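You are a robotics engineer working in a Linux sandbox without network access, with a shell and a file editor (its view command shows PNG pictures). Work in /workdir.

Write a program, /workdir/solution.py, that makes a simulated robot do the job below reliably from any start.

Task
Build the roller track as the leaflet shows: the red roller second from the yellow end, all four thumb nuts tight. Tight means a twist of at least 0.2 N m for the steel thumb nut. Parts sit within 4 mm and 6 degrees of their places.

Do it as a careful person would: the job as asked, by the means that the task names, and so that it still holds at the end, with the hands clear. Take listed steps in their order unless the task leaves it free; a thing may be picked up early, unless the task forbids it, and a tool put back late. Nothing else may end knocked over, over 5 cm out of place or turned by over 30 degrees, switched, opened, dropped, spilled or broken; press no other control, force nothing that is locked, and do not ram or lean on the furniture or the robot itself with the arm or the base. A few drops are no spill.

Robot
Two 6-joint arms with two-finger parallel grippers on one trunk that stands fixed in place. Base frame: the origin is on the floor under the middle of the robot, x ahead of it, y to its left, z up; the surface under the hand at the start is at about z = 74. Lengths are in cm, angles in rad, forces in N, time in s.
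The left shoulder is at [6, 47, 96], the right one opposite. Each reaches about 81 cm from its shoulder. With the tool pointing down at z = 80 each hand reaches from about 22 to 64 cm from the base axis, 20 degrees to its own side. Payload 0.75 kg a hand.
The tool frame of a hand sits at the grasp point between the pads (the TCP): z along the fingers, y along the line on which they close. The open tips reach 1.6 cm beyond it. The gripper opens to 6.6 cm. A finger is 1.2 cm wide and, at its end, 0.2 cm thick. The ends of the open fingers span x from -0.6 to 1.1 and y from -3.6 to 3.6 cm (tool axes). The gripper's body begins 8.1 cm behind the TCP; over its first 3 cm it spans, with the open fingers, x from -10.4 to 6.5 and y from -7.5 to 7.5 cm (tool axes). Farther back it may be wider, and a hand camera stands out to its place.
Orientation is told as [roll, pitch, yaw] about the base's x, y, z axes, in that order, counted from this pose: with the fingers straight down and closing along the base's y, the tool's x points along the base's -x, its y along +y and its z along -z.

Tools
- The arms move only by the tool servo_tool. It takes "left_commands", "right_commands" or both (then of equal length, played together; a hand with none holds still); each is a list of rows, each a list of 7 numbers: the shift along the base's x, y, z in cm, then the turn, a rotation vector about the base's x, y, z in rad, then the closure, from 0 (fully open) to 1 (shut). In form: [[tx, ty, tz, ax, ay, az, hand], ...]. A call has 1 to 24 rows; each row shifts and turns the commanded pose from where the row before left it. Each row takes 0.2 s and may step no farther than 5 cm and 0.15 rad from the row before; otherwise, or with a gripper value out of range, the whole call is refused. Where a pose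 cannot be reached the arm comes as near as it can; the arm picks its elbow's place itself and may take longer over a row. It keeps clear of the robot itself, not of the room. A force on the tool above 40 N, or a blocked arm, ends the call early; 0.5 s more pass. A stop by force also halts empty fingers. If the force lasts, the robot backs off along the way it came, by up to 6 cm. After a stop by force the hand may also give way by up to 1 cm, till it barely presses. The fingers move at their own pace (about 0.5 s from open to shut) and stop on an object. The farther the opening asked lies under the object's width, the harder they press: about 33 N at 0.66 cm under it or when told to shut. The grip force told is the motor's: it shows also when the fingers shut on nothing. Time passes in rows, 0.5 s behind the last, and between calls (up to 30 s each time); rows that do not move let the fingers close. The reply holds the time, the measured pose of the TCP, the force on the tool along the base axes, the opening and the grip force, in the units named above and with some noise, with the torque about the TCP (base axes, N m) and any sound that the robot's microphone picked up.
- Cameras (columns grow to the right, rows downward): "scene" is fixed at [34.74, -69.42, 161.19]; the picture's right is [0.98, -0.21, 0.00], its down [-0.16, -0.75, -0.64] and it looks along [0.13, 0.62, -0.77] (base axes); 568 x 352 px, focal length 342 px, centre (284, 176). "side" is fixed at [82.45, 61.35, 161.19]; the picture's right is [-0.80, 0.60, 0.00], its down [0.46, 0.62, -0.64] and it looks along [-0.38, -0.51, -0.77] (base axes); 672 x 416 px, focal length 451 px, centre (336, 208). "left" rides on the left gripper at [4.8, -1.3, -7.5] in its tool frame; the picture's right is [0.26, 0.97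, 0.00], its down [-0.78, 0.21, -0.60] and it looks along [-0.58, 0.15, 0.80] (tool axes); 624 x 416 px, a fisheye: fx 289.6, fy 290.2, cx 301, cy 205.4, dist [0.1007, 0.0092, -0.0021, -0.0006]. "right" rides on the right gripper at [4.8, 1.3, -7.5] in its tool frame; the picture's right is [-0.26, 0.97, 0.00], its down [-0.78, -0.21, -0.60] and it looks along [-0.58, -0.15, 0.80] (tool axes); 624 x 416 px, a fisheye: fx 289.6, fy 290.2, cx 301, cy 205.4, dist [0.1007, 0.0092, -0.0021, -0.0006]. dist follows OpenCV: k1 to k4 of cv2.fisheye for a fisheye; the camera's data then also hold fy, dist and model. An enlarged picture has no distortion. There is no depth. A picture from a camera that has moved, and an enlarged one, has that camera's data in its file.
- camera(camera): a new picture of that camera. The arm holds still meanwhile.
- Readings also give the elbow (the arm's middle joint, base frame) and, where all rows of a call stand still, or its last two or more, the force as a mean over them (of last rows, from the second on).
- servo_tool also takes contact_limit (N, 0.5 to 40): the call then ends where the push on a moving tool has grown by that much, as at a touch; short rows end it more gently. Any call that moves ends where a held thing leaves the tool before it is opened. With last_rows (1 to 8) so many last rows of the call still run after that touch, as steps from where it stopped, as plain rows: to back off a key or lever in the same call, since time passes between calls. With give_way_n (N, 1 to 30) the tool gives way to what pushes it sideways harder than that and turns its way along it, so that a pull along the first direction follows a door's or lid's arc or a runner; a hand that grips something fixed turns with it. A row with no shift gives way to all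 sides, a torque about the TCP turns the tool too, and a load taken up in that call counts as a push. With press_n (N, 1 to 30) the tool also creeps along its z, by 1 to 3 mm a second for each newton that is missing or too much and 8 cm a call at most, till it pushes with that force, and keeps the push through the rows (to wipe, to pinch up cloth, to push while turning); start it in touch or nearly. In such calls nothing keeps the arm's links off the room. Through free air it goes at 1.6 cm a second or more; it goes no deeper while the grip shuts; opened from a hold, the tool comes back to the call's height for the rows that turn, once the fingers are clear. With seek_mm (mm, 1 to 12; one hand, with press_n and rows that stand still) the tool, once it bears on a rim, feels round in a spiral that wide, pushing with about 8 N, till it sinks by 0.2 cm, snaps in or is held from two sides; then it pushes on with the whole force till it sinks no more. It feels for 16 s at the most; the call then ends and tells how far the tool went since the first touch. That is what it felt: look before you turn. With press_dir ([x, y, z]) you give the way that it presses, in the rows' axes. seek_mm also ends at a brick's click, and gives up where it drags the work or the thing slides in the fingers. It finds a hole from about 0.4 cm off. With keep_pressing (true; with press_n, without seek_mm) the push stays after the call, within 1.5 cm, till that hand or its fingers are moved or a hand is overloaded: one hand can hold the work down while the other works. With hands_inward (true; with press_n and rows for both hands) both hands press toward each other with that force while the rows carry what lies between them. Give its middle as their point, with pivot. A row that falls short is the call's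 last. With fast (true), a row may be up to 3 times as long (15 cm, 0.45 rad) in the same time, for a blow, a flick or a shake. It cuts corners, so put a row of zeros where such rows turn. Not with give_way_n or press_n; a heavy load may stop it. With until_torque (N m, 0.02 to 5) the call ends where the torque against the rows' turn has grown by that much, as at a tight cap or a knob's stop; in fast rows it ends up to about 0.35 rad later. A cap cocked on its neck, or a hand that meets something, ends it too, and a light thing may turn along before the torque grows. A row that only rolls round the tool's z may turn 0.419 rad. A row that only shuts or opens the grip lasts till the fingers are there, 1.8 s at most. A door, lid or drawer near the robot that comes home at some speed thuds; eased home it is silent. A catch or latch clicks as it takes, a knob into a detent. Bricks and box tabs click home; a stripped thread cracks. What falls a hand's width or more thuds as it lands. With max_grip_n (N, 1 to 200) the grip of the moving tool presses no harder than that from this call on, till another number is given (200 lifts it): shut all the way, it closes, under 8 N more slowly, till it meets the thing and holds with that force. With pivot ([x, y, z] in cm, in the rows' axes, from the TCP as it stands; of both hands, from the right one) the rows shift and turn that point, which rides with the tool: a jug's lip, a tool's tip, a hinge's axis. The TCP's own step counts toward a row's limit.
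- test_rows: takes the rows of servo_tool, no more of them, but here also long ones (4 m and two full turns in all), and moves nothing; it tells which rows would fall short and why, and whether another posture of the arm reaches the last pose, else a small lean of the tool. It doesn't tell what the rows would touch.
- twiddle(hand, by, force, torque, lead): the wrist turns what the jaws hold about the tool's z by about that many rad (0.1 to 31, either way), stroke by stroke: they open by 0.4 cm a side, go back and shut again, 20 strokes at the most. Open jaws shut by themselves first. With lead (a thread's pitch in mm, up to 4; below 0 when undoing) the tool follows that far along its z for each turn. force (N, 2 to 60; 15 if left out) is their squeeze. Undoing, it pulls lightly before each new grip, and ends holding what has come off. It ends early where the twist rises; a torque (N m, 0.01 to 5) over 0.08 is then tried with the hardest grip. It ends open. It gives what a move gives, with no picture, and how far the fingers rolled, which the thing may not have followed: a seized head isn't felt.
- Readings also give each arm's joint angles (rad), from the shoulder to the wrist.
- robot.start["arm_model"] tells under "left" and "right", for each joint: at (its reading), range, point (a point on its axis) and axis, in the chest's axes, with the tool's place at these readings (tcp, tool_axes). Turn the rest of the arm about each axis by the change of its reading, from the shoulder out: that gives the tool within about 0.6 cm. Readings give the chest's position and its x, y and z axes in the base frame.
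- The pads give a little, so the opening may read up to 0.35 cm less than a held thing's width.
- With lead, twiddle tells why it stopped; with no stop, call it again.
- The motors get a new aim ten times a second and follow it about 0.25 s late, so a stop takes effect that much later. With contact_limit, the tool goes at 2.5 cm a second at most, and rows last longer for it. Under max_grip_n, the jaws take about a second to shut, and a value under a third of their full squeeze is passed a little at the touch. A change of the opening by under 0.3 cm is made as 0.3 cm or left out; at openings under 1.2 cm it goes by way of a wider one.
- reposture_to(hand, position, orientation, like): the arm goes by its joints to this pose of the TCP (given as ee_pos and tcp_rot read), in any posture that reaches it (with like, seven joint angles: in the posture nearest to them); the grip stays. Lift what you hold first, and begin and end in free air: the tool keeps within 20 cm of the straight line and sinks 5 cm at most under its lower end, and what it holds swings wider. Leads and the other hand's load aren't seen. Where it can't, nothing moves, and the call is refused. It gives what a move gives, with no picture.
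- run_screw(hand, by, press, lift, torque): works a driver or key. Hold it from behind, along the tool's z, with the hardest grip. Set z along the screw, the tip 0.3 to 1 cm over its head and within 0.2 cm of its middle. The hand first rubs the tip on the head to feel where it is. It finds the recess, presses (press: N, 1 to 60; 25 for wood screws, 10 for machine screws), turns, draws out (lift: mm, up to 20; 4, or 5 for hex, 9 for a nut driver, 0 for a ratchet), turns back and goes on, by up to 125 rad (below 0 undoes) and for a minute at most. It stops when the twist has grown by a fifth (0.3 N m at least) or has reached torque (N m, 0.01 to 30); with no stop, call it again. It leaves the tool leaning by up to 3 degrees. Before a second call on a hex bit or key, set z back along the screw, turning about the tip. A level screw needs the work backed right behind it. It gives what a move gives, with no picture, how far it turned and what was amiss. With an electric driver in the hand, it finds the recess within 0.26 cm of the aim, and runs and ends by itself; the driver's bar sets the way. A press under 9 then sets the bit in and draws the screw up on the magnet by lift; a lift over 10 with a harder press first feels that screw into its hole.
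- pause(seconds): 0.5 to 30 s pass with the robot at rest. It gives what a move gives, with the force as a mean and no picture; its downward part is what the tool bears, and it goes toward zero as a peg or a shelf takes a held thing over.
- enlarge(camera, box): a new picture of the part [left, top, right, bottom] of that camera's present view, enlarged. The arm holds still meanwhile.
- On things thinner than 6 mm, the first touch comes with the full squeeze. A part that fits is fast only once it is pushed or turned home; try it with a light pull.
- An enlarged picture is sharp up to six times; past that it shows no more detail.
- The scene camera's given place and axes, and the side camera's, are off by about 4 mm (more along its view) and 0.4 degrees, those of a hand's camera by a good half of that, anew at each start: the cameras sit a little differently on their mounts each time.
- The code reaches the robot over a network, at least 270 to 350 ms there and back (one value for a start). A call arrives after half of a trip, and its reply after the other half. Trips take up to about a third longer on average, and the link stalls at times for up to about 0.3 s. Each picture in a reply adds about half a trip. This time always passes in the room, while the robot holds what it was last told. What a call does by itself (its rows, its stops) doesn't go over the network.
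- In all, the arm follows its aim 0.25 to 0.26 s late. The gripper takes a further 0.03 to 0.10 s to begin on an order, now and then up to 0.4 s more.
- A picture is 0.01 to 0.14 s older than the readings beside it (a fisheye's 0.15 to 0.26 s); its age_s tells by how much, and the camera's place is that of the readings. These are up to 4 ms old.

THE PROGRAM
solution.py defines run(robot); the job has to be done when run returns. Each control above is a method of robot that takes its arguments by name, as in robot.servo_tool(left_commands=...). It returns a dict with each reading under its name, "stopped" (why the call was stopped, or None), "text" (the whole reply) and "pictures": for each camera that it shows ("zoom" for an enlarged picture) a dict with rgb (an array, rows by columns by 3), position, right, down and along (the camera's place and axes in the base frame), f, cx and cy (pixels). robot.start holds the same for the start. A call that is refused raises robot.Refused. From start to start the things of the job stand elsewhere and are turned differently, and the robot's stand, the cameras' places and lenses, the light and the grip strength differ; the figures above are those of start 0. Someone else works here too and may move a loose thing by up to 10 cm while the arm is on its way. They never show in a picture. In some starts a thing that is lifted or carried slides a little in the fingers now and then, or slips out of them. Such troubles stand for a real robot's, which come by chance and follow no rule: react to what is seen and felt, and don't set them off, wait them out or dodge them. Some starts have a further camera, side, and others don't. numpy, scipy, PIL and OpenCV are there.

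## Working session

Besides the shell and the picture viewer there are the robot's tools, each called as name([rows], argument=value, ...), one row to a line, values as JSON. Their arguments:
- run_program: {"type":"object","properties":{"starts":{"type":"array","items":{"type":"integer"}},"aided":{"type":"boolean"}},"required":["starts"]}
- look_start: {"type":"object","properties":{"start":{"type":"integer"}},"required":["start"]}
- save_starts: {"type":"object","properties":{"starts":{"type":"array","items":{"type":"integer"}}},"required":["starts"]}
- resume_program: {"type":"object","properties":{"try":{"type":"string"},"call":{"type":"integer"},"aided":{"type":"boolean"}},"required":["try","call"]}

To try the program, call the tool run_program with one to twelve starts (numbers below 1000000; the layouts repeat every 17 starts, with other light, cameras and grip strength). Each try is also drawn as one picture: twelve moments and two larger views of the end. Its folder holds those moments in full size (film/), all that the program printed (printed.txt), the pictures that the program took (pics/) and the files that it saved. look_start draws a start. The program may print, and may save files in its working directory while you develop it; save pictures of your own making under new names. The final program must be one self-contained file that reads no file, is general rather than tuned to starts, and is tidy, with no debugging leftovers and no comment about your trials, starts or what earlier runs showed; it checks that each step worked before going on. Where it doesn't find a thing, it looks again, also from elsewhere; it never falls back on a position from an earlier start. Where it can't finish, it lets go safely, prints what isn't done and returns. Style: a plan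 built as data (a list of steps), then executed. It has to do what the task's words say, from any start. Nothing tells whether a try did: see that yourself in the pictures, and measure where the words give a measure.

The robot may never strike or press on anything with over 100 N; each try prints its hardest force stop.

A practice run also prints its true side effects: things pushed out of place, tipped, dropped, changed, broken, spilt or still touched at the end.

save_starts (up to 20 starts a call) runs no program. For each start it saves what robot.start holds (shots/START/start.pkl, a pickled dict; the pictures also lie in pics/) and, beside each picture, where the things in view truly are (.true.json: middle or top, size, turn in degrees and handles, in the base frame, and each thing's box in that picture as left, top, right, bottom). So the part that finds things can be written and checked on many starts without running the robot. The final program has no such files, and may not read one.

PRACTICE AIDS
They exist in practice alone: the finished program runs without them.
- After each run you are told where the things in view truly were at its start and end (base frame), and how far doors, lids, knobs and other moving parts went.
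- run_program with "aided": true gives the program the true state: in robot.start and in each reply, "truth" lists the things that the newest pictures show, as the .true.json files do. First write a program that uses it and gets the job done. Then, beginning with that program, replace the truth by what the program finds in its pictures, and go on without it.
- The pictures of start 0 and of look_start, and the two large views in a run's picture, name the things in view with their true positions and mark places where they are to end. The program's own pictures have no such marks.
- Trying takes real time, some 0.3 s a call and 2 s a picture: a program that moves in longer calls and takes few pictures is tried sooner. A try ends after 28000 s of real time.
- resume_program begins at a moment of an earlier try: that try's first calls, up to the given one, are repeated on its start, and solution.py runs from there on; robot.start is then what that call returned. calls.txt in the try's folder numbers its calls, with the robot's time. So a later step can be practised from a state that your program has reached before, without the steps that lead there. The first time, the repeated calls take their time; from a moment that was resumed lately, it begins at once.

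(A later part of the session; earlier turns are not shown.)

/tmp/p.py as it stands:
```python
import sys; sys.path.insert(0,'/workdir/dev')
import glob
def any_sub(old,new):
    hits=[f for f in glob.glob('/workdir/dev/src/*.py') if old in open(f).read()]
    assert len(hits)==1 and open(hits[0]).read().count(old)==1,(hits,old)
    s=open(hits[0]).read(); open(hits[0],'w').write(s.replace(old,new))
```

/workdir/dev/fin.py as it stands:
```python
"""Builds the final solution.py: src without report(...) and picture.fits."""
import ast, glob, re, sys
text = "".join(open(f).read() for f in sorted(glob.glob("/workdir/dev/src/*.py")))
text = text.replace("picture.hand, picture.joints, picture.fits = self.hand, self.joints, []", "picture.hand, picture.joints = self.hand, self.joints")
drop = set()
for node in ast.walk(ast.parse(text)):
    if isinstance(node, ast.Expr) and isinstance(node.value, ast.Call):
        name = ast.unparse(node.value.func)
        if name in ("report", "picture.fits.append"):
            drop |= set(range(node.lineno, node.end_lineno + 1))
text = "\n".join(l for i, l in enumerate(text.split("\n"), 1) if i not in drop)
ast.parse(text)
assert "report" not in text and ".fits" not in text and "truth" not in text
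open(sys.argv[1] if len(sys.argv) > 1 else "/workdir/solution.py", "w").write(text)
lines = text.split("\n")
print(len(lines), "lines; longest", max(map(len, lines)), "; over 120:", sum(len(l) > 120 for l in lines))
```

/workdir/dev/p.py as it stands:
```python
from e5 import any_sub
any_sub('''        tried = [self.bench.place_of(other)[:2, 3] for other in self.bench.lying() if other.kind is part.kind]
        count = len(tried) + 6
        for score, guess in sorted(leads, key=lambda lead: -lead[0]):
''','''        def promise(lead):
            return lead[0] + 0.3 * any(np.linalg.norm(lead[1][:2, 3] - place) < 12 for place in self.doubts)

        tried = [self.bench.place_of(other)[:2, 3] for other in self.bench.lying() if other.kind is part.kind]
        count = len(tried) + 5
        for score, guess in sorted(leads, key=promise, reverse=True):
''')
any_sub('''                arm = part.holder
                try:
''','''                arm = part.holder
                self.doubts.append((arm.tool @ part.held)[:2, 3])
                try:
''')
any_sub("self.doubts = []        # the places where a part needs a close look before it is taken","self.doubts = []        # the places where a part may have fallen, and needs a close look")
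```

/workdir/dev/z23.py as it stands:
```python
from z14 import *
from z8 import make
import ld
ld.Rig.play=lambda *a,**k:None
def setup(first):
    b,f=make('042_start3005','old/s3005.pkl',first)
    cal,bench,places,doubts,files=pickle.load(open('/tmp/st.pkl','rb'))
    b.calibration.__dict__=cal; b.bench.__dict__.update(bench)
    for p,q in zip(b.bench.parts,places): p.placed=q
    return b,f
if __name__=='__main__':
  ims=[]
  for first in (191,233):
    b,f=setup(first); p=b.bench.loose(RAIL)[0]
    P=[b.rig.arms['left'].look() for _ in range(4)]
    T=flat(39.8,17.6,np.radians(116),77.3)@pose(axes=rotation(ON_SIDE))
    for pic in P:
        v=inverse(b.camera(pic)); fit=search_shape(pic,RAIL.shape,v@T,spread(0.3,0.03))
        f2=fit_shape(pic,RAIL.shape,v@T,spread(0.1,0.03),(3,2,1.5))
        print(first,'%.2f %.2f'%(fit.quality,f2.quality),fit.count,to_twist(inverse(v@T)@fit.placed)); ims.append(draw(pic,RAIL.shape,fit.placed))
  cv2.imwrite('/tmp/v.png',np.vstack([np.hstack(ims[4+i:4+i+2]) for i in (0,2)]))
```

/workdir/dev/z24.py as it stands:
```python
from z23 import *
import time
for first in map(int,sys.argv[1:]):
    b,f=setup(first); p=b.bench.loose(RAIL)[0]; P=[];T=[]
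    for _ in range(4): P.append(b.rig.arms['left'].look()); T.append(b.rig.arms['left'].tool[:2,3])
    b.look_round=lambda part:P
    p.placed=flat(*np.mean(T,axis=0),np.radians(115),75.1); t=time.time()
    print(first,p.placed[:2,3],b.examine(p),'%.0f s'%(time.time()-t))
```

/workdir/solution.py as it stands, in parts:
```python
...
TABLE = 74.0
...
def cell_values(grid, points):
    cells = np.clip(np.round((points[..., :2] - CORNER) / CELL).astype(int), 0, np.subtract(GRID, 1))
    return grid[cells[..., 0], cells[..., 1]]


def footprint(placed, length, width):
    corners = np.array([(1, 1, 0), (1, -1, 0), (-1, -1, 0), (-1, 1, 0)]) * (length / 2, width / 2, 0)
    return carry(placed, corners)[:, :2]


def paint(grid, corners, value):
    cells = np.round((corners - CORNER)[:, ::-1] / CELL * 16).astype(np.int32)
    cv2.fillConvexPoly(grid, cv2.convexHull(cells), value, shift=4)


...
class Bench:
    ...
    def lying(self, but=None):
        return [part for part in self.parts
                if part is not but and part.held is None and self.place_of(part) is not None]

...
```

```bash
cd /workdir/dev; grep -v "^  frame\|candidate\|  part" ../runs/044_start3005/report.txt | cut -c1-170 | head -50; python fin.py; cp ../solution.py old/final4.py; awk 'length>120' ../solution.py; python -m pyflakes ../solution.py 2>&1 | head
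```

```text
   0  275.5 STEP find the frame and the parts
  27  311.4   frame left q 0.74 n 808 [-0.4  0.2 -0.2 -0.1  0.3  1.1]
  27  311.4   frame left q 0.65 n 675 [ 0.8 -1.7 -0.9 -2.5  1.7 -2.9]
  27  311.4   frame right q 0.86 n 609 [-0.6  1.2  1.6  2.1  3.3 -2.2]
  27  311.4   frame left q 0.70 n 615 [ 1.   0.7  1.1  2.4 -3.1  0.7]
  27  311.4   frame right q 0.81 n 548 [-0.3 -0.4 -0.   0.4 -1.2  2.4]
  27  311.4   frame right q 0.82 n 434 [ 0.6 -0.8 -0.7 -1.5 -1.6  0.4]
  27  311.4   frame left q 0.50 n 210 [-1.6 -0.5 -1.8 -1.3  3.6  0.9]
  27  311.4   earlier rail [31.2  8.3]
  27  311.4   lead rail 0.85 [38.  20.2 77.1] 117
  36  355.5   best rail ['0.29', '0.65', '0.00']
  36  355.5   best rail ['0.41', '0.76', '0.00']
  36  355.5   examine rail 0.76 (1.5707963267948966, 0, 0) [39.9 17.4 77.3] [  1.  100.    0.8]
  36  355.5 STEP set upright what has tipped over
  45  409.8   best rail ['0.41', '0.65', '0.00']
  45  409.8   best rail ['0.39', '0.69', '0.00']
  45  409.8   examine rail 0.69 (1.5707963267948966, 0, 0) [39.7 17.7 77.3] [  0.  100.    0.2]
  45  409.8 TURN rail left 1.67 [37.  23.1 78.7] [-0. -0. -1.] [46.6 51.1 76.3] [-0.1 -0.8 -0.5]
  54  453.4    opening 2.13 33.4 [ 0.5  0.6 -0.4]
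  54  453.4    carry 19 [86.8 87.  89.  89.  89.  89.  88.6 87.7 87.6 87.6 87.2 86.  84.  84.  84.3 84.3 84.3 84.1 83.9]
  58  463.7    lay [ 2.6  0.8 -0.5] [ 2.5 12.8  0.4 -7.7  4.5 27. ]
  59  464.8    lay [ 2.6  0.8 -0.6] [ 2.9 16.5 11.4 -8.3  2.4 25.3]
  73  497.1   best rail ['0.89', '0.75', '0.00']
  73  497.1   best rail ['0.89', '0.79', '0.00']
  73  497.1   examine rail 0.89 (0, 0, 0) [53.3 50.5 75.1] [  0.    0.3 100. ]
  73  497.1 STEP find a way for the frame
  73  497.1 STEP lay each rail ready
  73  497.1 TAKE rail left 0.03 [38.6  7.3 75. ] to [57.  57.  75.1] 
  76  527.9   holes 1.00
  84  538.4    opening 2.13 33.2 [-0.5  0.9  1.1]
  85  538.4   held rail q 0.98 n 84 [ 1.1 -0.9 -0.4 -0.9  0.6 -1.7] [ 0.2 -0.1  1.5] holes 1.00
  85  538.4    carry 31 [80.5 82.5 84.  85.6 87.6 87.6 87.6 85.6 87.  87.1 87.2 87.2 87.2 87.2 85.2 84.7 84.7 84.7 84.7 82.8 82.7 82.6 82.4 82.3 82.2 82.1 82.1 82.1 81.7 
  88  548.4   held rail q 1.00 n 84 [-0.4 -0.   0.2  0.4  0.6 -0. ] [ 0.2 -0.1  1.5] holes 1.00
  90  551.5    lay [-0.2 -0.7 -0.4] [-2.1 15.5 -6.8 -0.7 -5.6  0.5]
  91  552.7    lay [ 0.2 -0.7 -0.5] [-2.5 19.6 -7.  -4.9 -6.5  5. ]
  96  558.0 STEP free the hands
2327 lines; longest 121 ; over 120: 1
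            if part.kind.round_about == 0 and not part.mounted and cell_values(self.ground, part.placed[:3, 3]) == TABLE:
python3.13: No module named pyflakes
```

```bash
cd /workdir/dev; cat > /tmp/q.py <<'E'
from p import any_sub
any_sub('''        for part in self.lying(but):
            if part.kind.round_about == 0 and not part.mounted and cell_values(self.ground, part.placed[:3, 3]) == TABLE:
                paint(cells, footprint(part.placed, *part.kind.size[:2]), 1)
''','''        for roller in (part for part in self.lying(but) if part.kind.round_about == 0 and not part.mounted):
            if cell_values(self.ground, roller.placed[:3, 3]) == TABLE:
                paint(cells, footprint(roller.placed, *roller.kind.size[:2]), 1)
''')
any_sub('''            doubt = 0.4 * (placed[2, 2] > 0.75) * (1 - holes[-1]) + 0.1 * (lie is None)
            return np.mean(qualities) - doubt, lie, placed
''','''            by_holes = (0.5 if kind.round_about is None else 0.4) * holes[-1] - 0.4
            return np.mean(qualities) + (placed[2, 2] > 0.75) * by_holes - 0.1 * (lie is None), lie, placed
''')
E
cd /tmp && python q.py; cd /workdir/dev; python z24.py 233 & python fin.py; wait; cp ../solution.py old/final4.py; awk 'length>120' ../solution.py; grep -n "report\|^import\|^from" ../solution.py; python -c "
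import importlib.util as u; s=u.spec_from_file_location('s','/workdir/solution.py'); m=u.module_from_spec(s); import sys; sys.modules['s']=m; s.loader.exec_module(m); print('ok',m.run)"
```

```text
2327 lines; longest 120 ; over 120: 0
  best rail ['0.45', '0.76', '0.00']
  best rail ['0.45', '0.76', '0.00']
  examine rail 0.76 (1.5707963267948966, 0, 0) [39.56 17.59 77.21] [-0.11 99.99  1.56]
233 [37.56 16.43] (1.5707963267948966, 0, 0) 26 s
8:import heapq
9:import itertools
10:from collections import Counter
11:from copy import copy
12:from dataclasses import dataclass
13:from functools import partial
14:from typing import Callable
16:import cv2
17:import numpy as np
18:from scipy.signal import fftconvolve
19:from scipy.spatial.transform import Rotation
ok <function run at 0x7fd514e64c20>
```

```bash
cd /workdir/dev; python z20.py | sed -n '15p;30,32p' | cut -c1-110; cmp ../solution.py old/final4.py
```

```text
0.9748208820612987 [39.  60.  75.1] 29.999999999999996
[31.1 13.9 85.8] [array([31.9, -2.7, 83.1]), array([30.3, 31.2, 83.4])]
[32.2 15.5 87.8] [array([34.1, -1. , 85.1]), array([30.2, 32.8, 85.5])]
[33.1 17.1 87.9] [array([36.2,  0.8, 85.1]), array([29.9, 34.2, 85.6])]
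```

run_program(starts=[4008,4009,4010,4011,4012,4013,4014,4015,4016,4017,4018,4019], aided=false)

```text
start 4008: the program ran to its end; ended at 1928 s after 943 calls; force stops 0; side effects: none; picture: runs/045_start4008/film.png
truly, at the start (base frame, cm): track frame middle [58.7, 5.3, 78.0], turned -97.0 degrees; plain roller middle [50.3, 40.9, 76.1], turned -87.0 degrees; plain roller middle [50.6, 34.9, 76.1], turned -87.0 degrees; plain roller middle [53.3, -19.0, 76.1], turned -85.0 degrees; plain roller middle [53.8, -25.0, 76.1], turned -85.0 degrees; brake roller middle [50.9, 28.9, 76.1], turned -87.0 degrees; plain roller middle [54.3, -31.0, 76.1], turned -85.0 degrees; guide rail middle [31.2, 8.3, 75.1], turned -92.0 degrees; guide rail middle [38.7, 7.4, 75.1], turned -96.0 degrees; end stop middle [34.4, 34.5, 76.3], turned 46.0 degrees; entry block middle [68.2, 40.6, 75.3], turned -55.0 degrees; steel thumb nut middle [37.5, -13.7, 74.7], turned 36.0 degrees; steel thumb nut middle [33.1, -22.1, 74.7], turned 52.0 degrees; steel thumb nut middle [40.6, -23.2, 74.7], turned -158.0 degrees; steel thumb nut middle [53.3, -39.0, 74.7], turned 150.0 degrees; roller rest middle [50.6, 34.9, 74.5], turned -87.0 degrees
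truly, at the end (base frame, cm): track frame middle [38.5, 2.1, 78.0], turned -90.0 degrees; plain roller middle [38.3, 14.6, 78.2], turned -90.0 degrees; plain roller middle [38.6, 9.7, 78.2], turned -90.0 degrees; plain roller middle [38.5, 4.7, 78.2], turned -90.0 degrees; plain roller middle [38.6, -0.3, 78.2], turned -90.0 degrees; brake roller middle [38.6, -5.4, 78.2], turned -90.0 degrees; plain roller middle [38.7, -10.3, 78.2], turned -90.0 degrees; guide rail middle [47.3, 2.2, 79.9], turned -90.0 degrees; guide rail middle [29.9, 2.0, 79.9], turned -90.0 degrees; end stop middle [38.7, -13.6, 79.3], turned -90.0 degrees; entry block middle [38.4, 18.0, 78.3], turned -90.0 degrees; steel thumb nut middle [29.7, 12.1, 81.7], turned 72.0 degrees; steel thumb nut middle [47.1, 12.2, 81.7], turned 91.0 degrees; steel thumb nut middle [29.9, -7.9, 81.7], turned 152.0 degrees; steel thumb nut middle [47.3, -7.8, 81.7], turned 144.0 degrees; roller rest middle [50.7, 34.8, 74.5], turned -87.0 degrees
lay each rail ready: the rail does not lie as it did
mount thumb nut 4: a move was stopped: stopped in row 10 (right hand): the held thing left the tool; the commanded pose is now the measured one
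The roller track is built, and its four thumb nuts are tight.

start 4009: the program ran to its end; ended at 1632 s after 851 calls; force stops 0; side effects: none; picture: runs/045_start4009/film.png
truly, at the start (base frame, cm): track frame middle [59.4, 7.3, 78.0], turned -89.0 degrees; plain roller middle [61.2, 52.3, 75.5], turned -102.0 degrees; plain roller middle [57.2, 36.0, 76.1], turned -93.0 degrees; plain roller middle [58.4, -15.2, 76.1], turned -93.0 degrees; plain roller middle [58.0, -21.2, 76.1], turned -93.0 degrees; brake roller middle [56.9, 30.1, 76.1], turned -93.0 degrees; plain roller middle [57.7, -27.2, 76.1], turned -93.0 degrees; guide rail middle [33.8, 4.0, 75.1], turned -90.0 degrees; guide rail middle [44.6, 4.2, 75.1], turned -95.0 degrees; end stop middle [40.4, 33.2, 76.3], turned 174.0 degrees; entry block middle [32.9, 40.8, 75.3], turned -24.0 degrees; steel thumb nut middle [34.3, -20.9, 74.7], turned 169.0 degrees; steel thumb nut middle [47.1, -33.6, 74.7], turned -50.0 degrees; steel thumb nut middle [43.8, -22.4, 74.7], turned -30.0 degrees; steel thumb nut middle [57.9, -37.0, 74.7], turned -167.0 degrees; roller rest middle [58.0, -21.2, 74.5], turned -93.0 degrees
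truly, at the end (base frame, cm): track frame middle [37.9, 0.5, 78.0], turned -88.0 degrees; plain roller middle [37.6, 13.0, 78.2], turned -88.0 degrees; plain roller middle [37.5, 8.0, 78.2], turned -88.0 degrees; plain roller middle [37.9, 3.0, 78.2], turned -88.0 degrees; plain roller middle [38.1, -1.9, 78.2], turned -88.0 degrees; brake roller middle [37.9, -7.0, 78.2], turned -88.0 degrees; plain roller middle [38.2, -11.9, 78.2], turned -88.0 degrees; guide rail middle [29.1, 0.4, 79.9], turned -88.0 degrees; guide rail middle [46.6, 0.8, 79.9], turned -88.0 degrees; end stop middle [38.4, -15.2, 79.3], turned 92.0 degrees; entry block middle [37.3, 16.4, 78.3], turned -88.0 degrees; steel thumb nut middle [28.8, 10.3, 81.7], turned 106.0 degrees; steel thumb nut middle [46.9, -9.2, 81.7], turned -66.0 degrees; steel thumb nut middle [46.2, 10.8, 81.7], turned -18.0 degrees; steel thumb nut middle [29.5, -9.7, 81.7], turned -127.0 degrees; roller rest middle [57.2, 36.0, 74.5], turned -93.0 degrees
lay each thumb nut ready: the thumb nut does not lie as it did
The roller track is built, and its four thumb nuts are tight.

start 4010: the program ran to its end; ended at 1570 s after 802 calls; force stops 0; side effects: none; picture: runs/045_start4010/film.png
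truly, at the start (base frame, cm): track frame middle [51.0, 0.1, 78.0], turned -92.0 degrees; plain roller middle [54.7, 39.6, 76.1], turned -105.0 degrees; plain roller middle [53.2, 33.8, 76.1], turned -105.0 degrees; plain roller middle [55.6, -23.3, 76.1], turned -91.0 degrees; plain roller middle [55.5, -29.3, 76.1], turned -91.0 degrees; brake roller middle [51.6, 28.0, 76.1], turned -105.0 degrees; plain roller middle [55.5, -35.3, 76.1], turned -91.0 degrees; guide rail middle [29.1, 2.0, 75.1], turned -90.0 degrees; guide rail middle [35.6, 2.5, 75.1], turned -93.0 degrees; end stop middle [33.7, 44.5, 76.3], turned 28.0 degrees; entry block middle [35.6, 29.1, 75.3], turned 164.0 degrees; steel thumb nut middle [32.4, -26.7, 74.7], turned 127.0 degrees; steel thumb nut middle [44.5, -46.4, 74.7], turned 106.0 degrees; steel thumb nut middle [37.2, -19.4, 74.7], turned -77.0 degrees; steel thumb nut middle [40.2, -30.0, 74.7], turned -122.0 degrees; roller rest middle [55.5, -29.3, 74.5], turned -91.0 degrees
truly, at the end (base frame, cm): track frame middle [33.9, 0.6, 78.0], turned -89.0 degrees; plain roller middle [33.8, 13.1, 78.2], turned -89.0 degrees; plain roller middle [33.6, 8.1, 78.2], turned -89.0 degrees; plain roller middle [33.8, 3.1, 78.2], turned -89.0 degrees; plain roller middle [33.9, -1.9, 78.2], turned -89.0 degrees; brake roller middle [33.9, -6.9, 78.2], turned -89.0 degrees; plain roller middle [34.0, -11.9, 78.2], turned -89.0 degrees; guide rail middle [42.7, 0.7, 79.9], turned -89.0 degrees; guide rail middle [25.2, 0.4, 79.9], turned -89.0 degrees; end stop middle [34.2, -15.1, 79.3], turned -89.0 degrees; entry block middle [33.6, 16.4, 78.3], turned -89.0 degrees; steel thumb nut middle [42.4, 10.7, 81.7], turned 137.0 degrees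; steel thumb nut middle [42.8, -9.3, 81.7], turned 113.0 degrees; steel thumb nut middle [25.0, 10.4, 81.7], turned -64.0 degrees; steel thumb nut middle [25.4, -9.6, 81.7], turned -113.0 degrees; roller rest middle [53.2, 33.8, 74.5], turned -105.0 degrees
The roller track is built, and its four thumb nuts are tight.

start 4011: the program ran to its end; ended at 1586 s after 825 calls; force stops 0; side effects: none; picture: runs/045_start4011/film.png
truly, at the start (base frame, cm): track frame middle [52.6, 2.0, 78.0], turned -87.0 degrees; plain roller middle [53.7, 37.1, 76.1], turned -101.0 degrees; plain roller middle [52.6, 31.2, 76.1], turned -101.0 degrees; plain roller middle [57.7, -28.3, 76.1], turned -129.0 degrees; plain roller middle [53.9, -33.0, 76.1], turned -129.0 degrees; brake roller middle [51.4, 25.3, 76.1], turned -101.0 degrees; plain roller middle [50.1, -37.6, 76.1], turned -129.0 degrees; guide rail middle [30.4, 4.5, 75.1], turned -90.0 degrees; guide rail middle [34.5, -11.0, 75.1], turned -91.0 degrees; end stop middle [37.5, 35.6, 76.3], turned 178.0 degrees; entry block middle [31.2, 34.3, 75.3], turned -14.0 degrees; steel thumb nut middle [34.6, -32.8, 74.7], turned -25.0 degrees; steel thumb nut middle [28.0, -30.3, 74.7], turned 85.0 degrees; steel thumb nut middle [28.2, -20.5, 74.7], turned -16.0 degrees; steel thumb nut middle [34.5, -42.4, 74.7], turned 148.0 degrees; roller rest middle [53.9, -33.0, 74.5], turned -129.0 degrees
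truly, at the end (base frame, cm): track frame middle [33.8, -0.2, 78.0], turned -90.0 degrees; plain roller middle [34.0, 12.3, 78.2], turned -90.0 degrees; plain roller middle [33.9, 7.3, 78.2], turned -90.0 degrees; plain roller middle [33.8, 2.4, 78.2], turned -90.0 degrees; plain roller middle [33.8, -2.6, 78.2], turned -90.0 degrees; brake roller middle [33.9, -7.7, 78.2], turned -90.0 degrees; plain roller middle [33.8, -12.6, 78.2], turned -90.0 degrees; guide rail middle [42.5, -0.3, 79.9], turned -90.0 degrees; guide rail middle [25.0, -0.2, 79.9], turned -90.0 degrees; end stop middle [33.8, -15.9, 79.3], turned 90.0 degrees; entry block middle [33.9, 15.6, 78.3], turned 89.0 degrees; steel thumb nut middle [42.4, -10.2, 81.7], turned -101.0 degrees; steel thumb nut middle [25.1, 9.9, 81.7], turned 77.0 degrees; steel thumb nut middle [42.5, 9.8, 81.7], turned -6.0 degrees; steel thumb nut middle [25.0, -10.1, 81.7], turned 143.0 degrees; roller rest middle [52.6, 31.2, 74.5], turned -101.0 degrees
The roller track is built, and its four thumb nuts are tight.

start 4012: the program ran to its end; ended at 1585 s after 828 calls; force stops 0; side effects: none; picture: runs/045_start4012/film.png
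truly, at the start (base frame, cm): track frame middle [54.4, 0.6, 78.0], turned -87.0 degrees; plain roller middle [64.3, 37.8, 76.1], turned -127.0 degrees; plain roller middle [60.7, 33.0, 76.1], turned -127.0 degrees; plain roller middle [60.6, -27.1, 76.1], turned -71.0 degrees; plain roller middle [62.5, -32.8, 76.1], turned -71.0 degrees; brake roller middle [57.1, 28.1, 76.1], turned -127.0 degrees; plain roller middle [64.4, -38.5, 76.1], turned -71.0 degrees; guide rail middle [32.0, -0.6, 75.1], turned -88.0 degrees; guide rail middle [36.8, 0.8, 75.1], turned -89.0 degrees; end stop middle [40.1, 38.7, 76.3], turned -91.0 degrees; entry block middle [36.1, 28.8, 75.3], turned -136.0 degrees; steel thumb nut middle [35.3, -27.3, 74.7], turned 8.0 degrees; steel thumb nut middle [45.9, -25.2, 74.7], turned 80.0 degrees; steel thumb nut middle [35.3, -22.5, 74.7], turned 21.0 degrees; steel thumb nut middle [32.8, -40.5, 74.7], turned -155.0 degrees
truly, at the end (base frame, cm): track frame middle [39.1, 0.4, 78.0], turned -89.0 degrees; plain roller middle [39.1, 12.9, 78.2], turned -89.0 degrees; plain roller middle [39.2, 7.9, 78.2], turned -89.0 degrees; plain roller middle [39.2, 3.0, 78.2], turned -89.0 degrees; plain roller middle [39.2, -2.1, 78.2], turned -89.0 degrees; brake roller middle [39.3, -7.1, 78.2], turned -89.0 degrees; plain roller middle [39.4, -12.0, 78.2], turned -89.0 degrees; guide rail middle [30.4, 0.4, 79.9], turned -89.0 degrees; guide rail middle [47.9, 0.4, 79.9], turned -89.0 degrees; end stop middle [39.4, -15.3, 79.3], turned 91.0 degrees; entry block middle [39.0, 16.2, 78.3], turned -89.0 degrees; steel thumb nut middle [48.0, -9.5, 81.7], turned -36.0 degrees; steel thumb nut middle [47.7, 10.5, 81.7], turned 94.0 degrees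; steel thumb nut middle [30.3, 10.3, 81.7], turned -5.0 degrees; steel thumb nut middle [30.6, -9.7, 81.7], turned -117.0 degrees; roller rest middle [60.7, 32.9, 74.5], turned -126.0 degrees
The roller track is built, and its four thumb nuts are tight.

start 4013: the program ran to its end; ended at 2200 s after 1189 calls; force stops 0; side effects: none; picture: runs/045_start4013/film.png
truly, at the start (base frame, cm): track frame middle [59.6, -2.6, 78.0], turned -86.0 degrees; plain roller middle [58.6, 33.8, 76.1], turned -93.0 degrees; plain roller middle [58.3, 27.8, 76.1], turned -93.0 degrees; plain roller middle [51.0, -29.6, 76.1], turned -83.0 degrees; plain roller middle [51.8, -35.6, 76.1], turned -83.0 degrees; brake roller middle [57.9, 21.9, 76.1], turned -93.0 degrees; plain roller middle [52.5, -41.5, 76.1], turned -83.0 degrees; guide rail middle [34.8, -6.0, 75.1], turned 94.0 degrees; guide rail middle [40.0, -4.0, 75.1], turned -90.0 degrees; end stop middle [36.2, 17.2, 76.3], turned 87.0 degrees; entry block middle [37.0, 28.5, 75.3], turned -39.0 degrees; steel thumb nut middle [39.1, -32.6, 74.7], turned -38.0 degrees; steel thumb nut middle [39.8, -40.0, 74.7], turned -12.0 degrees; steel thumb nut middle [45.6, -19.0, 74.7], turned -77.0 degrees; steel thumb nut middle [55.6, -53.3, 74.7], turned 140.0 degrees; roller rest middle [51.8, -35.6, 74.5], turned -83.0 degrees
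truly, at the end (base frame, cm): track frame middle [38.7, -0.2, 78.0], turned -90.0 degrees; plain roller middle [38.8, 12.2, 78.2], turned -90.0 degrees; plain roller middle [38.7, 7.3, 78.2], turned -90.0 degrees; plain roller middle [38.6, 2.2, 78.2], turned -90.0 degrees; plain roller middle [38.8, -2.7, 78.2], turned -90.0 degrees; brake roller middle [38.8, -7.8, 78.2], turned -90.0 degrees; plain roller middle [38.7, -12.7, 78.2], turned -90.0 degrees; guide rail middle [30.1, -0.1, 79.9], turned 90.0 degrees; guide rail middle [47.4, -0.3, 79.9], turned -90.0 degrees; end stop middle [38.7, -16.0, 79.3], turned -90.0 degrees; entry block middle [38.6, 15.6, 78.3], turned -91.0 degrees; steel thumb nut middle [47.4, 9.7, 81.7], turned -18.0 degrees; steel thumb nut middle [47.3, -10.3, 81.7], turned 82.0 degrees; steel thumb nut middle [30.0, 9.8, 81.7], turned -80.0 degrees; steel thumb nut middle [29.9, -10.2, 81.7], turned 113.0 degrees; roller rest middle [51.8, -35.6, 74.5], turned -83.0 degrees
tighten thumb nut 3: the thumb nut does not get tight
The roller track is built, and its four thumb nuts are tight.

start 4014: the program ran to its end; ended at 1656 s after 823 calls; force stops 0; side effects: none; picture: runs/045_start4014/film.png
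truly, at the start (base frame, cm): track frame middle [49.4, 11.1, 78.0], turned -94.0 degrees; plain roller middle [56.0, 59.5, 75.5], turned 106.0 degrees; plain roller middle [52.6, 41.9, 76.1], turned -88.0 degrees; plain roller middle [51.1, -14.9, 76.1], turned -83.0 degrees; plain roller middle [51.8, -20.9, 76.1], turned -83.0 degrees; brake roller middle [52.8, 35.9, 76.1], turned -88.0 degrees; plain roller middle [52.6, -26.8, 76.1], turned -83.0 degrees; guide rail middle [31.1, 13.2, 75.1], turned -89.0 degrees; guide rail middle [35.0, 11.0, 75.1], turned -90.0 degrees; end stop middle [37.9, 39.8, 76.3], turned 144.0 degrees; entry block middle [29.5, 43.7, 75.3], turned 6.0 degrees; steel thumb nut middle [26.6, 1.2, 74.7], turned -9.0 degrees; steel thumb nut middle [51.0, -34.0, 74.7], turned 86.0 degrees; steel thumb nut middle [38.4, -14.6, 74.7], turned 21.0 degrees; steel thumb nut middle [38.9, -19.8, 74.7], turned -31.0 degrees; roller rest middle [51.8, -20.9, 74.5], turned -83.0 degrees
truly, at the end (base frame, cm): track frame middle [33.3, 4.0, 78.0], turned -90.0 degrees; plain roller middle [33.4, 16.5, 78.2], turned 90.0 degrees; plain roller middle [33.3, 11.5, 78.2], turned -90.0 degrees; plain roller middle [33.4, 6.6, 78.2], turned -90.0 degrees; plain roller middle [33.4, 1.6, 78.2], turned -90.0 degrees; brake roller middle [33.2, -3.5, 78.2], turned -90.0 degrees; plain roller middle [33.4, -8.4, 78.2], turned -90.0 degrees; guide rail middle [24.7, 4.0, 79.9], turned -90.0 degrees; guide rail middle [42.0, 4.0, 79.9], turned -90.0 degrees; end stop middle [33.5, -11.7, 79.3], turned -90.0 degrees; entry block middle [33.3, 19.8, 78.3], turned 90.0 degrees; steel thumb nut middle [42.0, 14.1, 81.7], turned 56.0 degrees; steel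 thumb nut middle [42.1, -5.9, 81.7], turned 94.0 degrees; steel thumb nut middle [24.6, 14.0, 81.7], turned -3.0 degrees; steel thumb nut middle [24.7, -6.0, 81.7], turned -36.0 degrees; roller rest middle [52.6, 42.0, 74.5], turned -88.0 degrees
lay each thumb nut ready: a move was stopped: stopped in row 5 (left hand): the held thing left the tool; the commanded pose is now the measured one
The roller track is built, and its four thumb nuts are tight.

start 4015: the program ran to its end; ended at 1839 s after 911 calls; force stops 0; side effects: none; picture: runs/045_start4015/film.png
truly, at the start (base frame, cm): track frame middle [52.4, 2.8, 78.0], turned 87.0 degrees; plain roller middle [55.9, 44.1, 75.5], turned -99.0 degrees; plain roller middle [49.2, 30.8, 76.1], turned -92.0 degrees; plain roller middle [55.4, -23.2, 76.1], turned -108.0 degrees; plain roller middle [53.5, -28.9, 76.1], turned -108.0 degrees; brake roller middle [49.1, 24.8, 76.1], turned -92.0 degrees; plain roller middle [51.7, -34.6, 76.1], turned -108.0 degrees; guide rail middle [27.5, 1.8, 75.1], turned -91.0 degrees; guide rail middle [34.4, 2.6, 75.1], turned -86.0 degrees; end stop middle [36.0, 27.5, 76.3], turned -8.0 degrees; entry block middle [28.8, 33.5, 75.3], turned 15.0 degrees; steel thumb nut middle [38.3, -27.4, 74.7], turned 64.0 degrees; steel thumb nut middle [31.0, -37.5, 74.7], turned -32.0 degrees; steel thumb nut middle [32.2, -21.1, 74.7], turned 178.0 degrees; steel thumb nut middle [53.3, -43.8, 74.7], turned -54.0 degrees; roller rest middle [53.5, -28.9, 74.5], turned -108.0 degrees
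truly, at the end (base frame, cm): track frame middle [34.0, -0.1, 78.0], turned 89.0 degrees; plain roller middle [34.2, 12.4, 78.2], turned -91.0 degrees; plain roller middle [34.2, 2.4, 78.2], turned -91.0 degrees; plain roller middle [33.9, -2.6, 78.2], turned -91.0 degrees; plain roller middle [34.0, -7.6, 78.2], turned -91.0 degrees; brake roller middle [34.2, 7.4, 78.2], turned -91.0 degrees; plain roller middle [34.0, -12.5, 78.2], turned -91.0 degrees; guide rail middle [25.4, 0.1, 79.9], turned -91.0 degrees; guide rail middle [42.8, -0.2, 79.9], turned -91.0 degrees; end stop middle [34.3, 15.6, 79.3], turned 89.0 degrees; entry block middle [33.9, -15.8, 78.3], turned -91.0 degrees; steel thumb nut middle [25.5, 10.0, 81.7], turned 57.0 degrees; steel thumb nut middle [25.2, -10.0, 81.7], turned -84.0 degrees; steel thumb nut middle [42.9, 9.8, 81.7], turned -176.0 degrees; steel thumb nut middle [42.6, -10.2, 81.7], turned -16.0 degrees; roller rest middle [49.2, 30.8, 74.5], turned -92.0 degrees
lay each entry block ready: the entry block does not lie as it did
mount thumb nut 2: the thumb nut does not lie as it did
The roller track is built, and its four thumb nuts are tight.

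start 4016: the program ran to its end; ended at 1855 s after 996 calls; force stops 0; side effects: none; picture: runs/045_start4016/film.png
truly, at the start (base frame, cm): track frame middle [53.7, 11.3, 78.0], turned -88.0 degrees; plain roller middle [54.4, 46.3, 76.1], turned -87.0 degrees; plain roller middle [54.7, 40.4, 76.1], turned -87.0 degrees; plain roller middle [63.9, -17.0, 76.1], turned -95.0 degrees; plain roller middle [63.4, -22.9, 76.1], turned -95.0 degrees; brake roller middle [55.0, 34.4, 76.1], turned -87.0 degrees; plain roller middle [62.9, -28.9, 76.1], turned -95.0 degrees; guide rail middle [33.4, 20.4, 75.1], turned -97.0 degrees; guide rail middle [40.4, 3.0, 75.1], turned -90.0 degrees; end stop middle [40.2, 38.5, 76.3], turned 180.0 degrees; entry block middle [59.3, 60.4, 75.3], turned 135.0 degrees; steel thumb nut middle [33.1, -0.2, 74.7], turned -22.0 degrees; steel thumb nut middle [40.1, -18.4, 74.7], turned -18.0 degrees; steel thumb nut middle [34.9, -18.4, 74.7], turned -112.0 degrees; steel thumb nut middle [35.3, -23.8, 74.7], turned 136.0 degrees; roller rest middle [63.4, -22.9, 74.5], turned -95.0 degrees
truly, at the end (base frame, cm): track frame middle [38.8, 0.2, 78.0], turned -90.0 degrees; plain roller middle [39.0, 12.6, 78.2], turned -90.0 degrees; plain roller middle [38.8, 7.7, 78.2], turned -90.0 degrees; plain roller middle [38.9, 2.7, 78.2], turned -90.0 degrees; plain roller middle [38.9, -2.3, 78.2], turned -90.0 degrees; brake roller middle [38.8, -7.3, 78.2], turned -90.0 degrees; plain roller middle [39.0, -12.3, 78.2], turned -90.0 degrees; guide rail middle [47.6, 0.1, 79.9], turned -90.0 degrees; guide rail middle [30.2, 0.2, 79.9], turned -90.0 degrees; end stop middle [38.9, -15.6, 79.3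], turned 90.0 degrees; entry block middle [38.8, 15.9, 78.3], turned 90.0 degrees; steel thumb nut middle [47.5, 10.2, 81.7], turned -67.0 degrees; steel thumb nut middle [30.1, 10.2, 81.7], turned -10.0 degrees; steel thumb nut middle [30.2, -9.8, 81.7], turned -145.0 degrees; steel thumb nut middle [47.6, -9.8, 81.7], turned 110.0 degrees; roller rest middle [54.7, 40.4, 74.5], turned -87.0 degrees
lay each rail ready: the rail does not lie as it did
The roller track is built, and its four thumb nuts are tight.

start 4017: the program ran to its end; ended at 2291 s after 1228 calls; force stops 1, the hardest at 40 N; side effects: none; picture: runs/045_start4017/film.png
truly, at the start (base frame, cm): track frame middle [53.3, -5.5, 78.0], turned -89.0 degrees; plain roller middle [48.1, 44.3, 75.5], turned 10.0 degrees; plain roller middle [56.7, 22.5, 76.1], turned -87.0 degrees; plain roller middle [59.5, -29.3, 76.1], turned -109.0 degrees; plain roller middle [57.5, -35.0, 76.1], turned -109.0 degrees; brake roller middle [57.0, 16.6, 76.1], turned -87.0 degrees; plain roller middle [55.5, -40.7, 76.1], turned -109.0 degrees; guide rail middle [33.8, -1.5, 75.1], turned 88.0 degrees; guide rail middle [39.2, -4.5, 75.1], turned -90.0 degrees; end stop middle [41.5, 21.5, 76.3], turned -164.0 degrees; entry block middle [31.9, 25.2, 75.3], turned 9.0 degrees; steel thumb nut middle [32.2, -22.1, 74.7], turned 10.0 degrees; steel thumb nut middle [31.8, -35.7, 74.7], turned -140.0 degrees; steel thumb nut middle [38.5, -24.7, 74.7], turned 175.0 degrees; steel thumb nut middle [37.5, -33.2, 74.7], turned -66.0 degrees; roller rest middle [57.5, -35.0, 74.5], turned -109.0 degrees
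truly, at the end (base frame, cm): track frame middle [37.0, -1.3, 78.0], turned -91.0 degrees; plain roller middle [37.3, 11.1, 78.2], turned 89.0 degrees; plain roller middle [37.2, 6.1, 78.2], turned -91.0 degrees; plain roller middle [37.1, 1.2, 78.2], turned -91.0 degrees; plain roller middle [37.1, -3.8, 78.2], turned -91.0 degrees; brake roller middle [36.9, -8.9, 78.2], turned -91.0 degrees; plain roller middle [36.9, -13.8, 78.2], turned -91.0 degrees; guide rail middle [49.5, -50.9, 75.1], turned -15.0 degrees; guide rail middle [45.7, -1.4, 79.9], turned -91.0 degrees; end stop middle [36.8, -17.1, 79.3], turned 89.0 degrees; entry block middle [37.2, 14.4, 78.3], turned 89.0 degrees; steel thumb nut middle [28.4, 8.8, 81.7], turned 14.0 degrees; steel thumb nut middle [45.5, -11.5, 81.7], turned -132.0 degrees; steel thumb nut middle [45.8, 8.5, 81.7], turned -118.0 degrees; steel thumb nut middle [28.1, -11.2, 81.7], turned -57.0 degrees; roller rest middle [57.5, -35.0, 74.5], turned -109.0 degrees
lay each thumb nut ready: the grip on the thumb nut failed
mount rail 1: a move was stopped: stopped in row 7 (right hand): the force on the tool passed its limit at 40 N (the readings are from after the stop); the commanded pose is now the measured one
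mount rail 2: the frame is not where it was
mount rail 2: the frame is not where it was
check the track: the rail is not in its place
check the track: the rail is not in its place
check the track: the rail is not in its place
check the track: the rail is not in its place
check the track: the rail is not in its place
check the track: the rail is not in its place
check the track: the rail is not in its place
Not done: check the track

start 4018: the program ran to its end; ended at 1737 s after 927 calls; force stops 0; side effects: none; picture: runs/045_start4018/film.png
truly, at the start (base frame, cm): track frame middle [55.1, -3.3, 78.0], turned -81.0 degrees; plain roller middle [48.5, 42.4, 75.5], turned 102.0 degrees; plain roller middle [55.5, 26.0, 76.1], turned -90.0 degrees; plain roller middle [63.2, -27.6, 76.1], turned -81.0 degrees; plain roller middle [64.1, -33.6, 76.1], turned -81.0 degrees; brake roller middle [55.5, 20.0, 76.1], turned -90.0 degrees; plain roller middle [65.1, -39.5, 76.1], turned -81.0 degrees; guide rail middle [31.6, -0.1, 75.1], turned -91.0 degrees; guide rail middle [39.6, -9.9, 75.1], turned -88.0 degrees; end stop middle [43.9, 23.6, 76.3], turned 2.0 degrees; entry block middle [36.7, 26.6, 75.3], turned 148.0 degrees; steel thumb nut middle [38.6, -34.8, 74.7], turned -8.0 degrees; steel thumb nut middle [41.5, -30.5, 74.7], turned -179.0 degrees; steel thumb nut middle [33.1, -27.2, 74.7], turned -151.0 degrees; steel thumb nut middle [49.8, -45.1, 74.7], turned 17.0 degrees; roller rest middle [64.1, -33.6, 74.5], turned -81.0 degrees
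truly, at the end (base frame, cm): track frame middle [39.2, -0.3, 78.0], turned -90.0 degrees; plain roller middle [39.3, 12.1, 78.2], turned 90.0 degrees; plain roller middle [39.3, 7.1, 78.2], turned -90.0 degrees; plain roller middle [39.4, 2.2, 78.2], turned -90.0 degrees; plain roller middle [39.2, -2.8, 78.2], turned -90.0 degrees; brake roller middle [39.2, -7.8, 78.2], turned -90.0 degrees; plain roller middle [39.2, -12.8, 78.2], turned -90.0 degrees; guide rail middle [48.0, -0.3, 79.9], turned -90.0 degrees; guide rail middle [30.4, -0.2, 79.9], turned -90.0 degrees; end stop middle [39.1, -16.1, 79.3], turned -90.0 degrees; entry block middle [39.2, 15.4, 78.3], turned -90.0 degrees; steel thumb nut middle [47.9, -10.3, 81.7], turned -32.0 degrees; steel thumb nut middle [30.5, 9.7, 81.7], turned -139.0 degrees; steel thumb nut middle [47.9, 9.7, 81.7], turned -110.0 degrees; steel thumb nut middle [30.5, -10.3, 81.7], turned 56.0 degrees; roller rest middle [55.5, 26.0, 74.5], turned -90.0 degrees
mount plain roller 5: the plain roller does not lie as it did
mount thumb nut 3: a move was stopped: stopped in row 9 (right hand): the held thing left the tool; the commanded pose is now the measured one
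The roller track is built, and its four thumb nuts are tight.

start 4019: the program ran to its end; ended at 1888 s after 935 calls; force stops 0; side effects: none; picture: runs/045_start4019/film.png
truly, at the start (base frame, cm): track frame middle [54.1, 12.1, 78.0], turned -94.0 degrees; plain roller middle [62.2, 57.2, 75.5], turned -75.0 degrees; plain roller middle [49.4, 40.6, 76.1], turned -84.0 degrees; plain roller middle [58.4, -16.2, 76.1], turned -84.0 degrees; plain roller middle [59.0, -22.2, 76.1], turned -84.0 degrees; brake roller middle [49.9, 34.6, 76.1], turned -84.0 degrees; plain roller middle [59.5, -28.1, 76.1], turned -84.0 degrees; guide rail middle [27.6, 11.1, 75.1], turned -91.0 degrees; guide rail middle [37.2, 8.5, 75.1], turned -96.0 degrees; end stop middle [37.7, 37.5, 76.3], turned -4.0 degrees; entry block middle [29.5, 36.8, 75.3], turned -21.0 degrees; steel thumb nut middle [29.7, -21.6, 74.7], turned 176.0 degrees; steel thumb nut middle [36.2, -35.4, 74.7], turned 63.0 degrees; steel thumb nut middle [26.9, -12.1, 74.7], turned 78.0 degrees; steel thumb nut middle [35.2, -26.1, 74.7], turned 59.0 degrees; roller rest middle [59.0, -22.2, 74.5], turned -84.0 degrees
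truly, at the end (base frame, cm): track frame middle [33.8, 0.4, 78.0], turned -89.0 degrees; plain roller middle [33.8, 12.9, 78.2], turned -89.0 degrees; plain roller middle [33.7, 7.9, 78.2], turned -89.0 degrees; plain roller middle [33.8, 2.9, 78.2], turned -89.0 degrees; plain roller middle [33.8, -2.1, 78.2], turned -89.0 degrees; brake roller middle [34.1, -7.1, 78.2], turned -89.0 degrees; plain roller middle [34.0, -12.1, 78.2], turned -89.0 degrees; guide rail middle [25.2, 0.3, 79.9], turned -89.0 degrees; guide rail middle [42.6, 0.5, 79.9], turned -89.0 degrees; end stop middle [34.1, -15.3, 79.3], turned -89.0 degrees; entry block middle [33.7, 16.1, 78.3], turned -89.0 degrees; steel thumb nut middle [42.4, 10.5, 81.7], turned -174.0 degrees; steel thumb nut middle [25.3, -9.7, 81.7], turned 18.0 degrees; steel thumb nut middle [25.0, 10.3, 81.7], turned 128.0 degrees; steel thumb nut middle [42.7, -9.5, 81.7], turned -17.0 degrees; roller rest middle [49.4, 40.6, 74.5], turned -84.0 degrees
lay each thumb nut ready: the thumb nut is not seen in the hand
mount plain roller 5: a move was stopped: stopped in row 11 (left hand): the held thing left the tool; the commanded pose is now the measured one
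mount rail 2: a move was stopped: stopped in row 5 (left hand): the held thing left the tool; the commanded pose is now the measured one
The roller track is built, and its four thumb nuts are tight.
```

```bash
cd /workdir/dev; cat y2.py | head -30; python y2.py 045 2>&1 | tail -15; grep -n "reposture" ../runs/045_start4017/calls.txt | tr '\n' ';'; ls ../runs/045_start4017/film
```

```text
from q4 import *
import re
NAMES={'guide rail':RAIL,'end stop':END_STOP,'entry block':ENTRY_BLOCK,'brake roller':RED_ROLLER,'plain roller':PLAIN_ROLLER,'steel thumb nut':NUT}
for d in sorted(glob.glob('/workdir/runs/%s_*'%sys.argv[1])):
    L=looks(d.split('/')[-1]); worst={}
    for m in L[-6:]:
        T=m['truth'] or []; fr=[t for t in T if t['name']=='track frame']
        if not fr: continue
        F=flat(*fr[0]['centre'][:2],np.radians(fr[0]['yaw']))
        for t in T:
            k=NAMES.get(t['name'])
            if k:
                e=min(np.linalg.norm((F@s)[:3,3]-t['centre']) for s in LEAFLET[k]); worst[k.name]=max(worst.get(k.name,0),e)
    print(d[-3:],{k:round(float(v),2) for k,v in worst.items()})
print(T[0])
Traceback (most recent call last):
  File "/workdir/dev/y2.py", line 5, in <module>
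    L=looks(d.split('/')[-1]); worst={}
  File "/workdir/dev/v.py", line 6, in looks
    with open('/workdir/runs/'+d+'/looks.pkl','rb') as f:
         ~~~~^^^^^^^^^^^^^^^^^^^^^^^^^^^^^^^^^^^^^^
FileNotFoundError: [Errno 2] No such file or directory: '/workdir/runs/045_start4008/looks.pkl'
1:1 1.0 s reposture_to;2:2 2.0 s reposture_to;170:170 311.0 s reposture_to;171:171 312.0 s reposture_to;255:255 450.3 s reposture_to;256:256 451.3 s reposture_to;556:556 936.9 s reposture_to;557:557 937.9 s reposture_to;602:602 1020.3 s reposture_to;603:603 1021.3 s reposture_to;648:648 1103.5 s reposture_to;649:649 1104.5 s reposture_to;722:722 1216.9 s reposture_to;741:741 1298.1 s reposture_to;778:778 1349.8 s reposture_to;817:817 1457.0 s reposture_to;868:868 1532.1 s reposture_to;891:891 1644.5 s reposture_to;929:929 1699.1 s reposture_to;950:950 1798.0 s reposture_to;979:979 1855.3 s reposture_to;980:980 1856.4 s reposture_to;1020:1020 1927.3 s reposture_to;1021:1021 1928.3 s reposture_to;1063:1063 2002.3 s reposture_to;1064:1064 2003.4 s reposture_to;1104:1104 2074.0 s reposture_to;1105:1105 2075.0 s reposture_to;1145:1145 2146.0 s reposture_to;1146:1146 2147.1 s reposture_to;1186:1186 2217.6 s reposture_to;1187:1187 2218.7 s reposture_to;00_0s.png
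01_65s.png
02_128s.png
03_206s.png
04_329s.png
05_526s.png
06_806s.png
07_998s.png
08_1232s.png
09_1521s.png
10_1884s.png
11_2291s.png
```

View /workdir/runs/045_start4017/film.png

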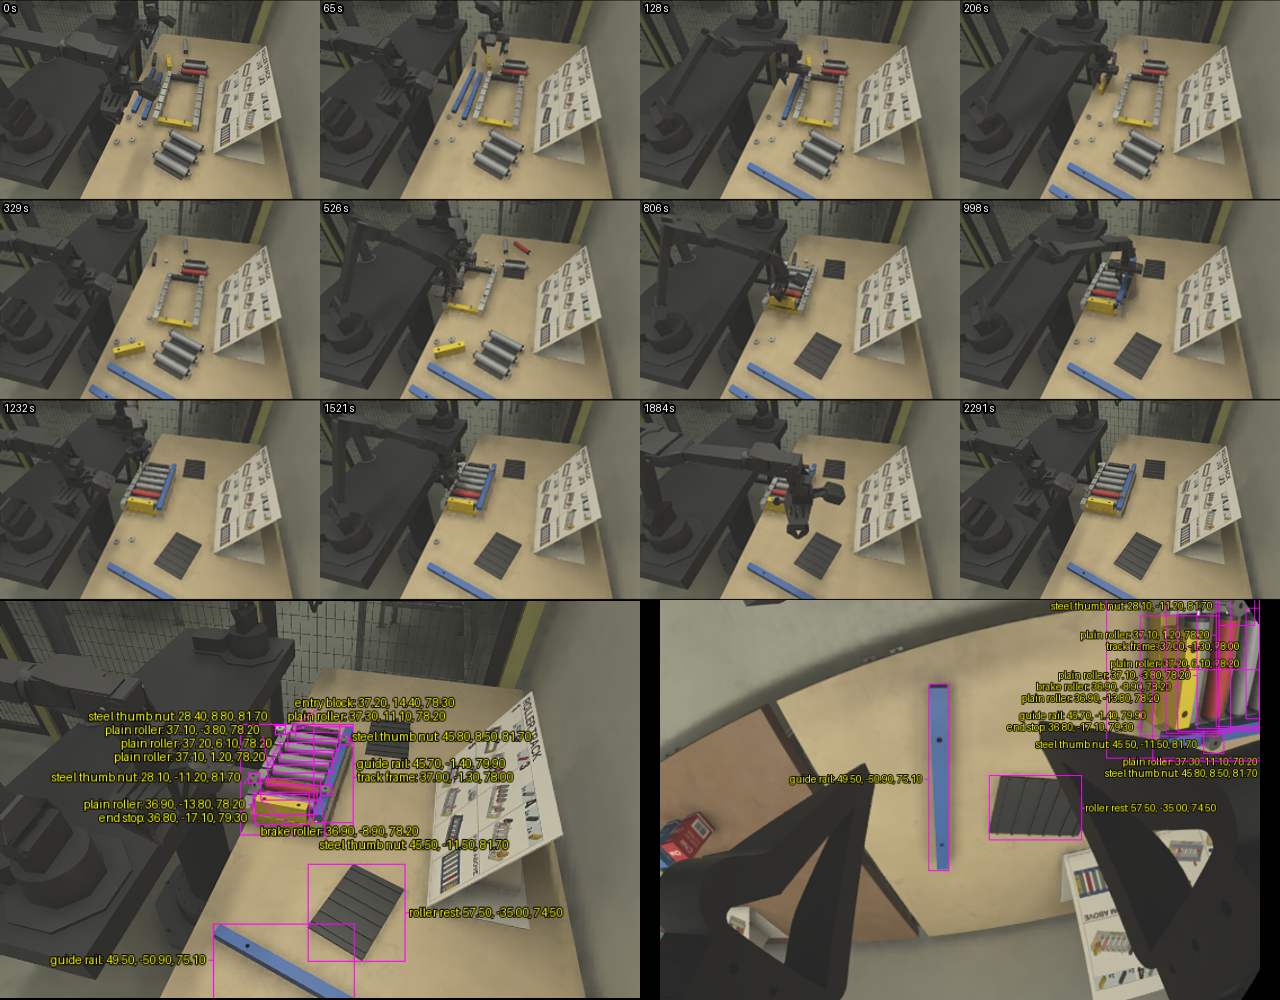

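```bash
cd /workdir/dev; sed -n '522,556p;583,602p;629,648p;675,700p' ../runs/045_start4017/calls.txt | awk '{printf "%s:%s%s ", $1, int($2), substr($4,1,1)}'; echo; python - <<'E'
import glob
F=sorted(glob.glob('/workdir/runs/045_start4017/pics/*.png'),key=lambda f:int(f.split('/')[-1].split('_')[0]))
F=[f.split('/')[-1][:-4] for f in F if '/000_' not in f]
C=[l.split()[0] for l in open('/workdir/runs/045_start4017/calls.txt') if 'camera' in l]
print(len(F),len(C)); print(' '.join(f'{c}={f}' for c,f in zip(C,F) if 520<int(c)<720))
E
```

```text
522:870s 523:871c 524:877s 525:881s 526:882c 527:883s 528:884s 529:885s 530:886s 531:887s 532:888s 533:889c 534:890s 535:891c 536:893s 537:893c 538:897s 539:898c 540:902s 541:903c 542:907s 543:907c 544:912s 545:912c 546:914s 547:920s 548:925s 549:926s 550:927s 551:928s 552:929s 553:931s 554:932s 555:935s 556:936r 583:980s 584:980c 585:982s 586:983s 587:984s 588:986s 589:986c 590:992s 591:997s 592:997c 593:1004s 594:1009s 595:1010s 596:1011s 597:1012s 598:1013s 599:1014s 600:1016s 601:1019s 602:1020r 629:1063s 630:1063c 631:1064s 632:1065s 633:1067s 634:1068s 635:1068c 636:1074s 637:1079s 638:1080c 639:1086s 640:1092s 641:1093s 642:1094s 643:1095s 644:1096s 645:1097s 646:1099s 647:1102s 648:1103r 675:1147s 676:1147c 677:1149s 678:1150s 679:1151s 680:1152s 681:1153c 682:1159s 683:1164s 684:1164c 685:1167s 686:1167c 687:1170s 688:1170c 689:1171s 690:1172c 691:1174s 692:1174c 693:1176s 694:1177s 695:1178s 696:1180s 697:1180c 698:1184s 699:1188s 700:1188c 
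352 352
523=572_right 526=575_right 533=582_right 535=584_right 537=586_right 539=589_right 541=591_right 543=593_right 545=595_right 559=609_left 561=611_left 563=613_left 565=616_left 567=618_left 569=620_left 572=623_right 574=625_right 576=627_right 578=629_right 580=631_right 582=633_right 584=635_right 589=640_right 592=644_right 605=657_left 607=659_left 609=661_left 611=663_left 613=665_left 615=667_left 618=670_right 620=672_right 622=674_right 624=676_right 626=679_right 628=681_right 630=683_right 635=688_right 638=691_right 651=705_left 653=707_left 655=709_left 657=711_left 659=713_left 661=715_left 664=718_right 666=720_right 668=722_right 670=724_right 672=726_right 674=728_right 676=730_right 681=735_right 684=738_right 686=741_right 688=743_right 690=745_right 692=747_right 697=752_right 700=755_left 705=760_left 707=762_left 710=765_left 712=767_left 717=772_left 719=774_left
```

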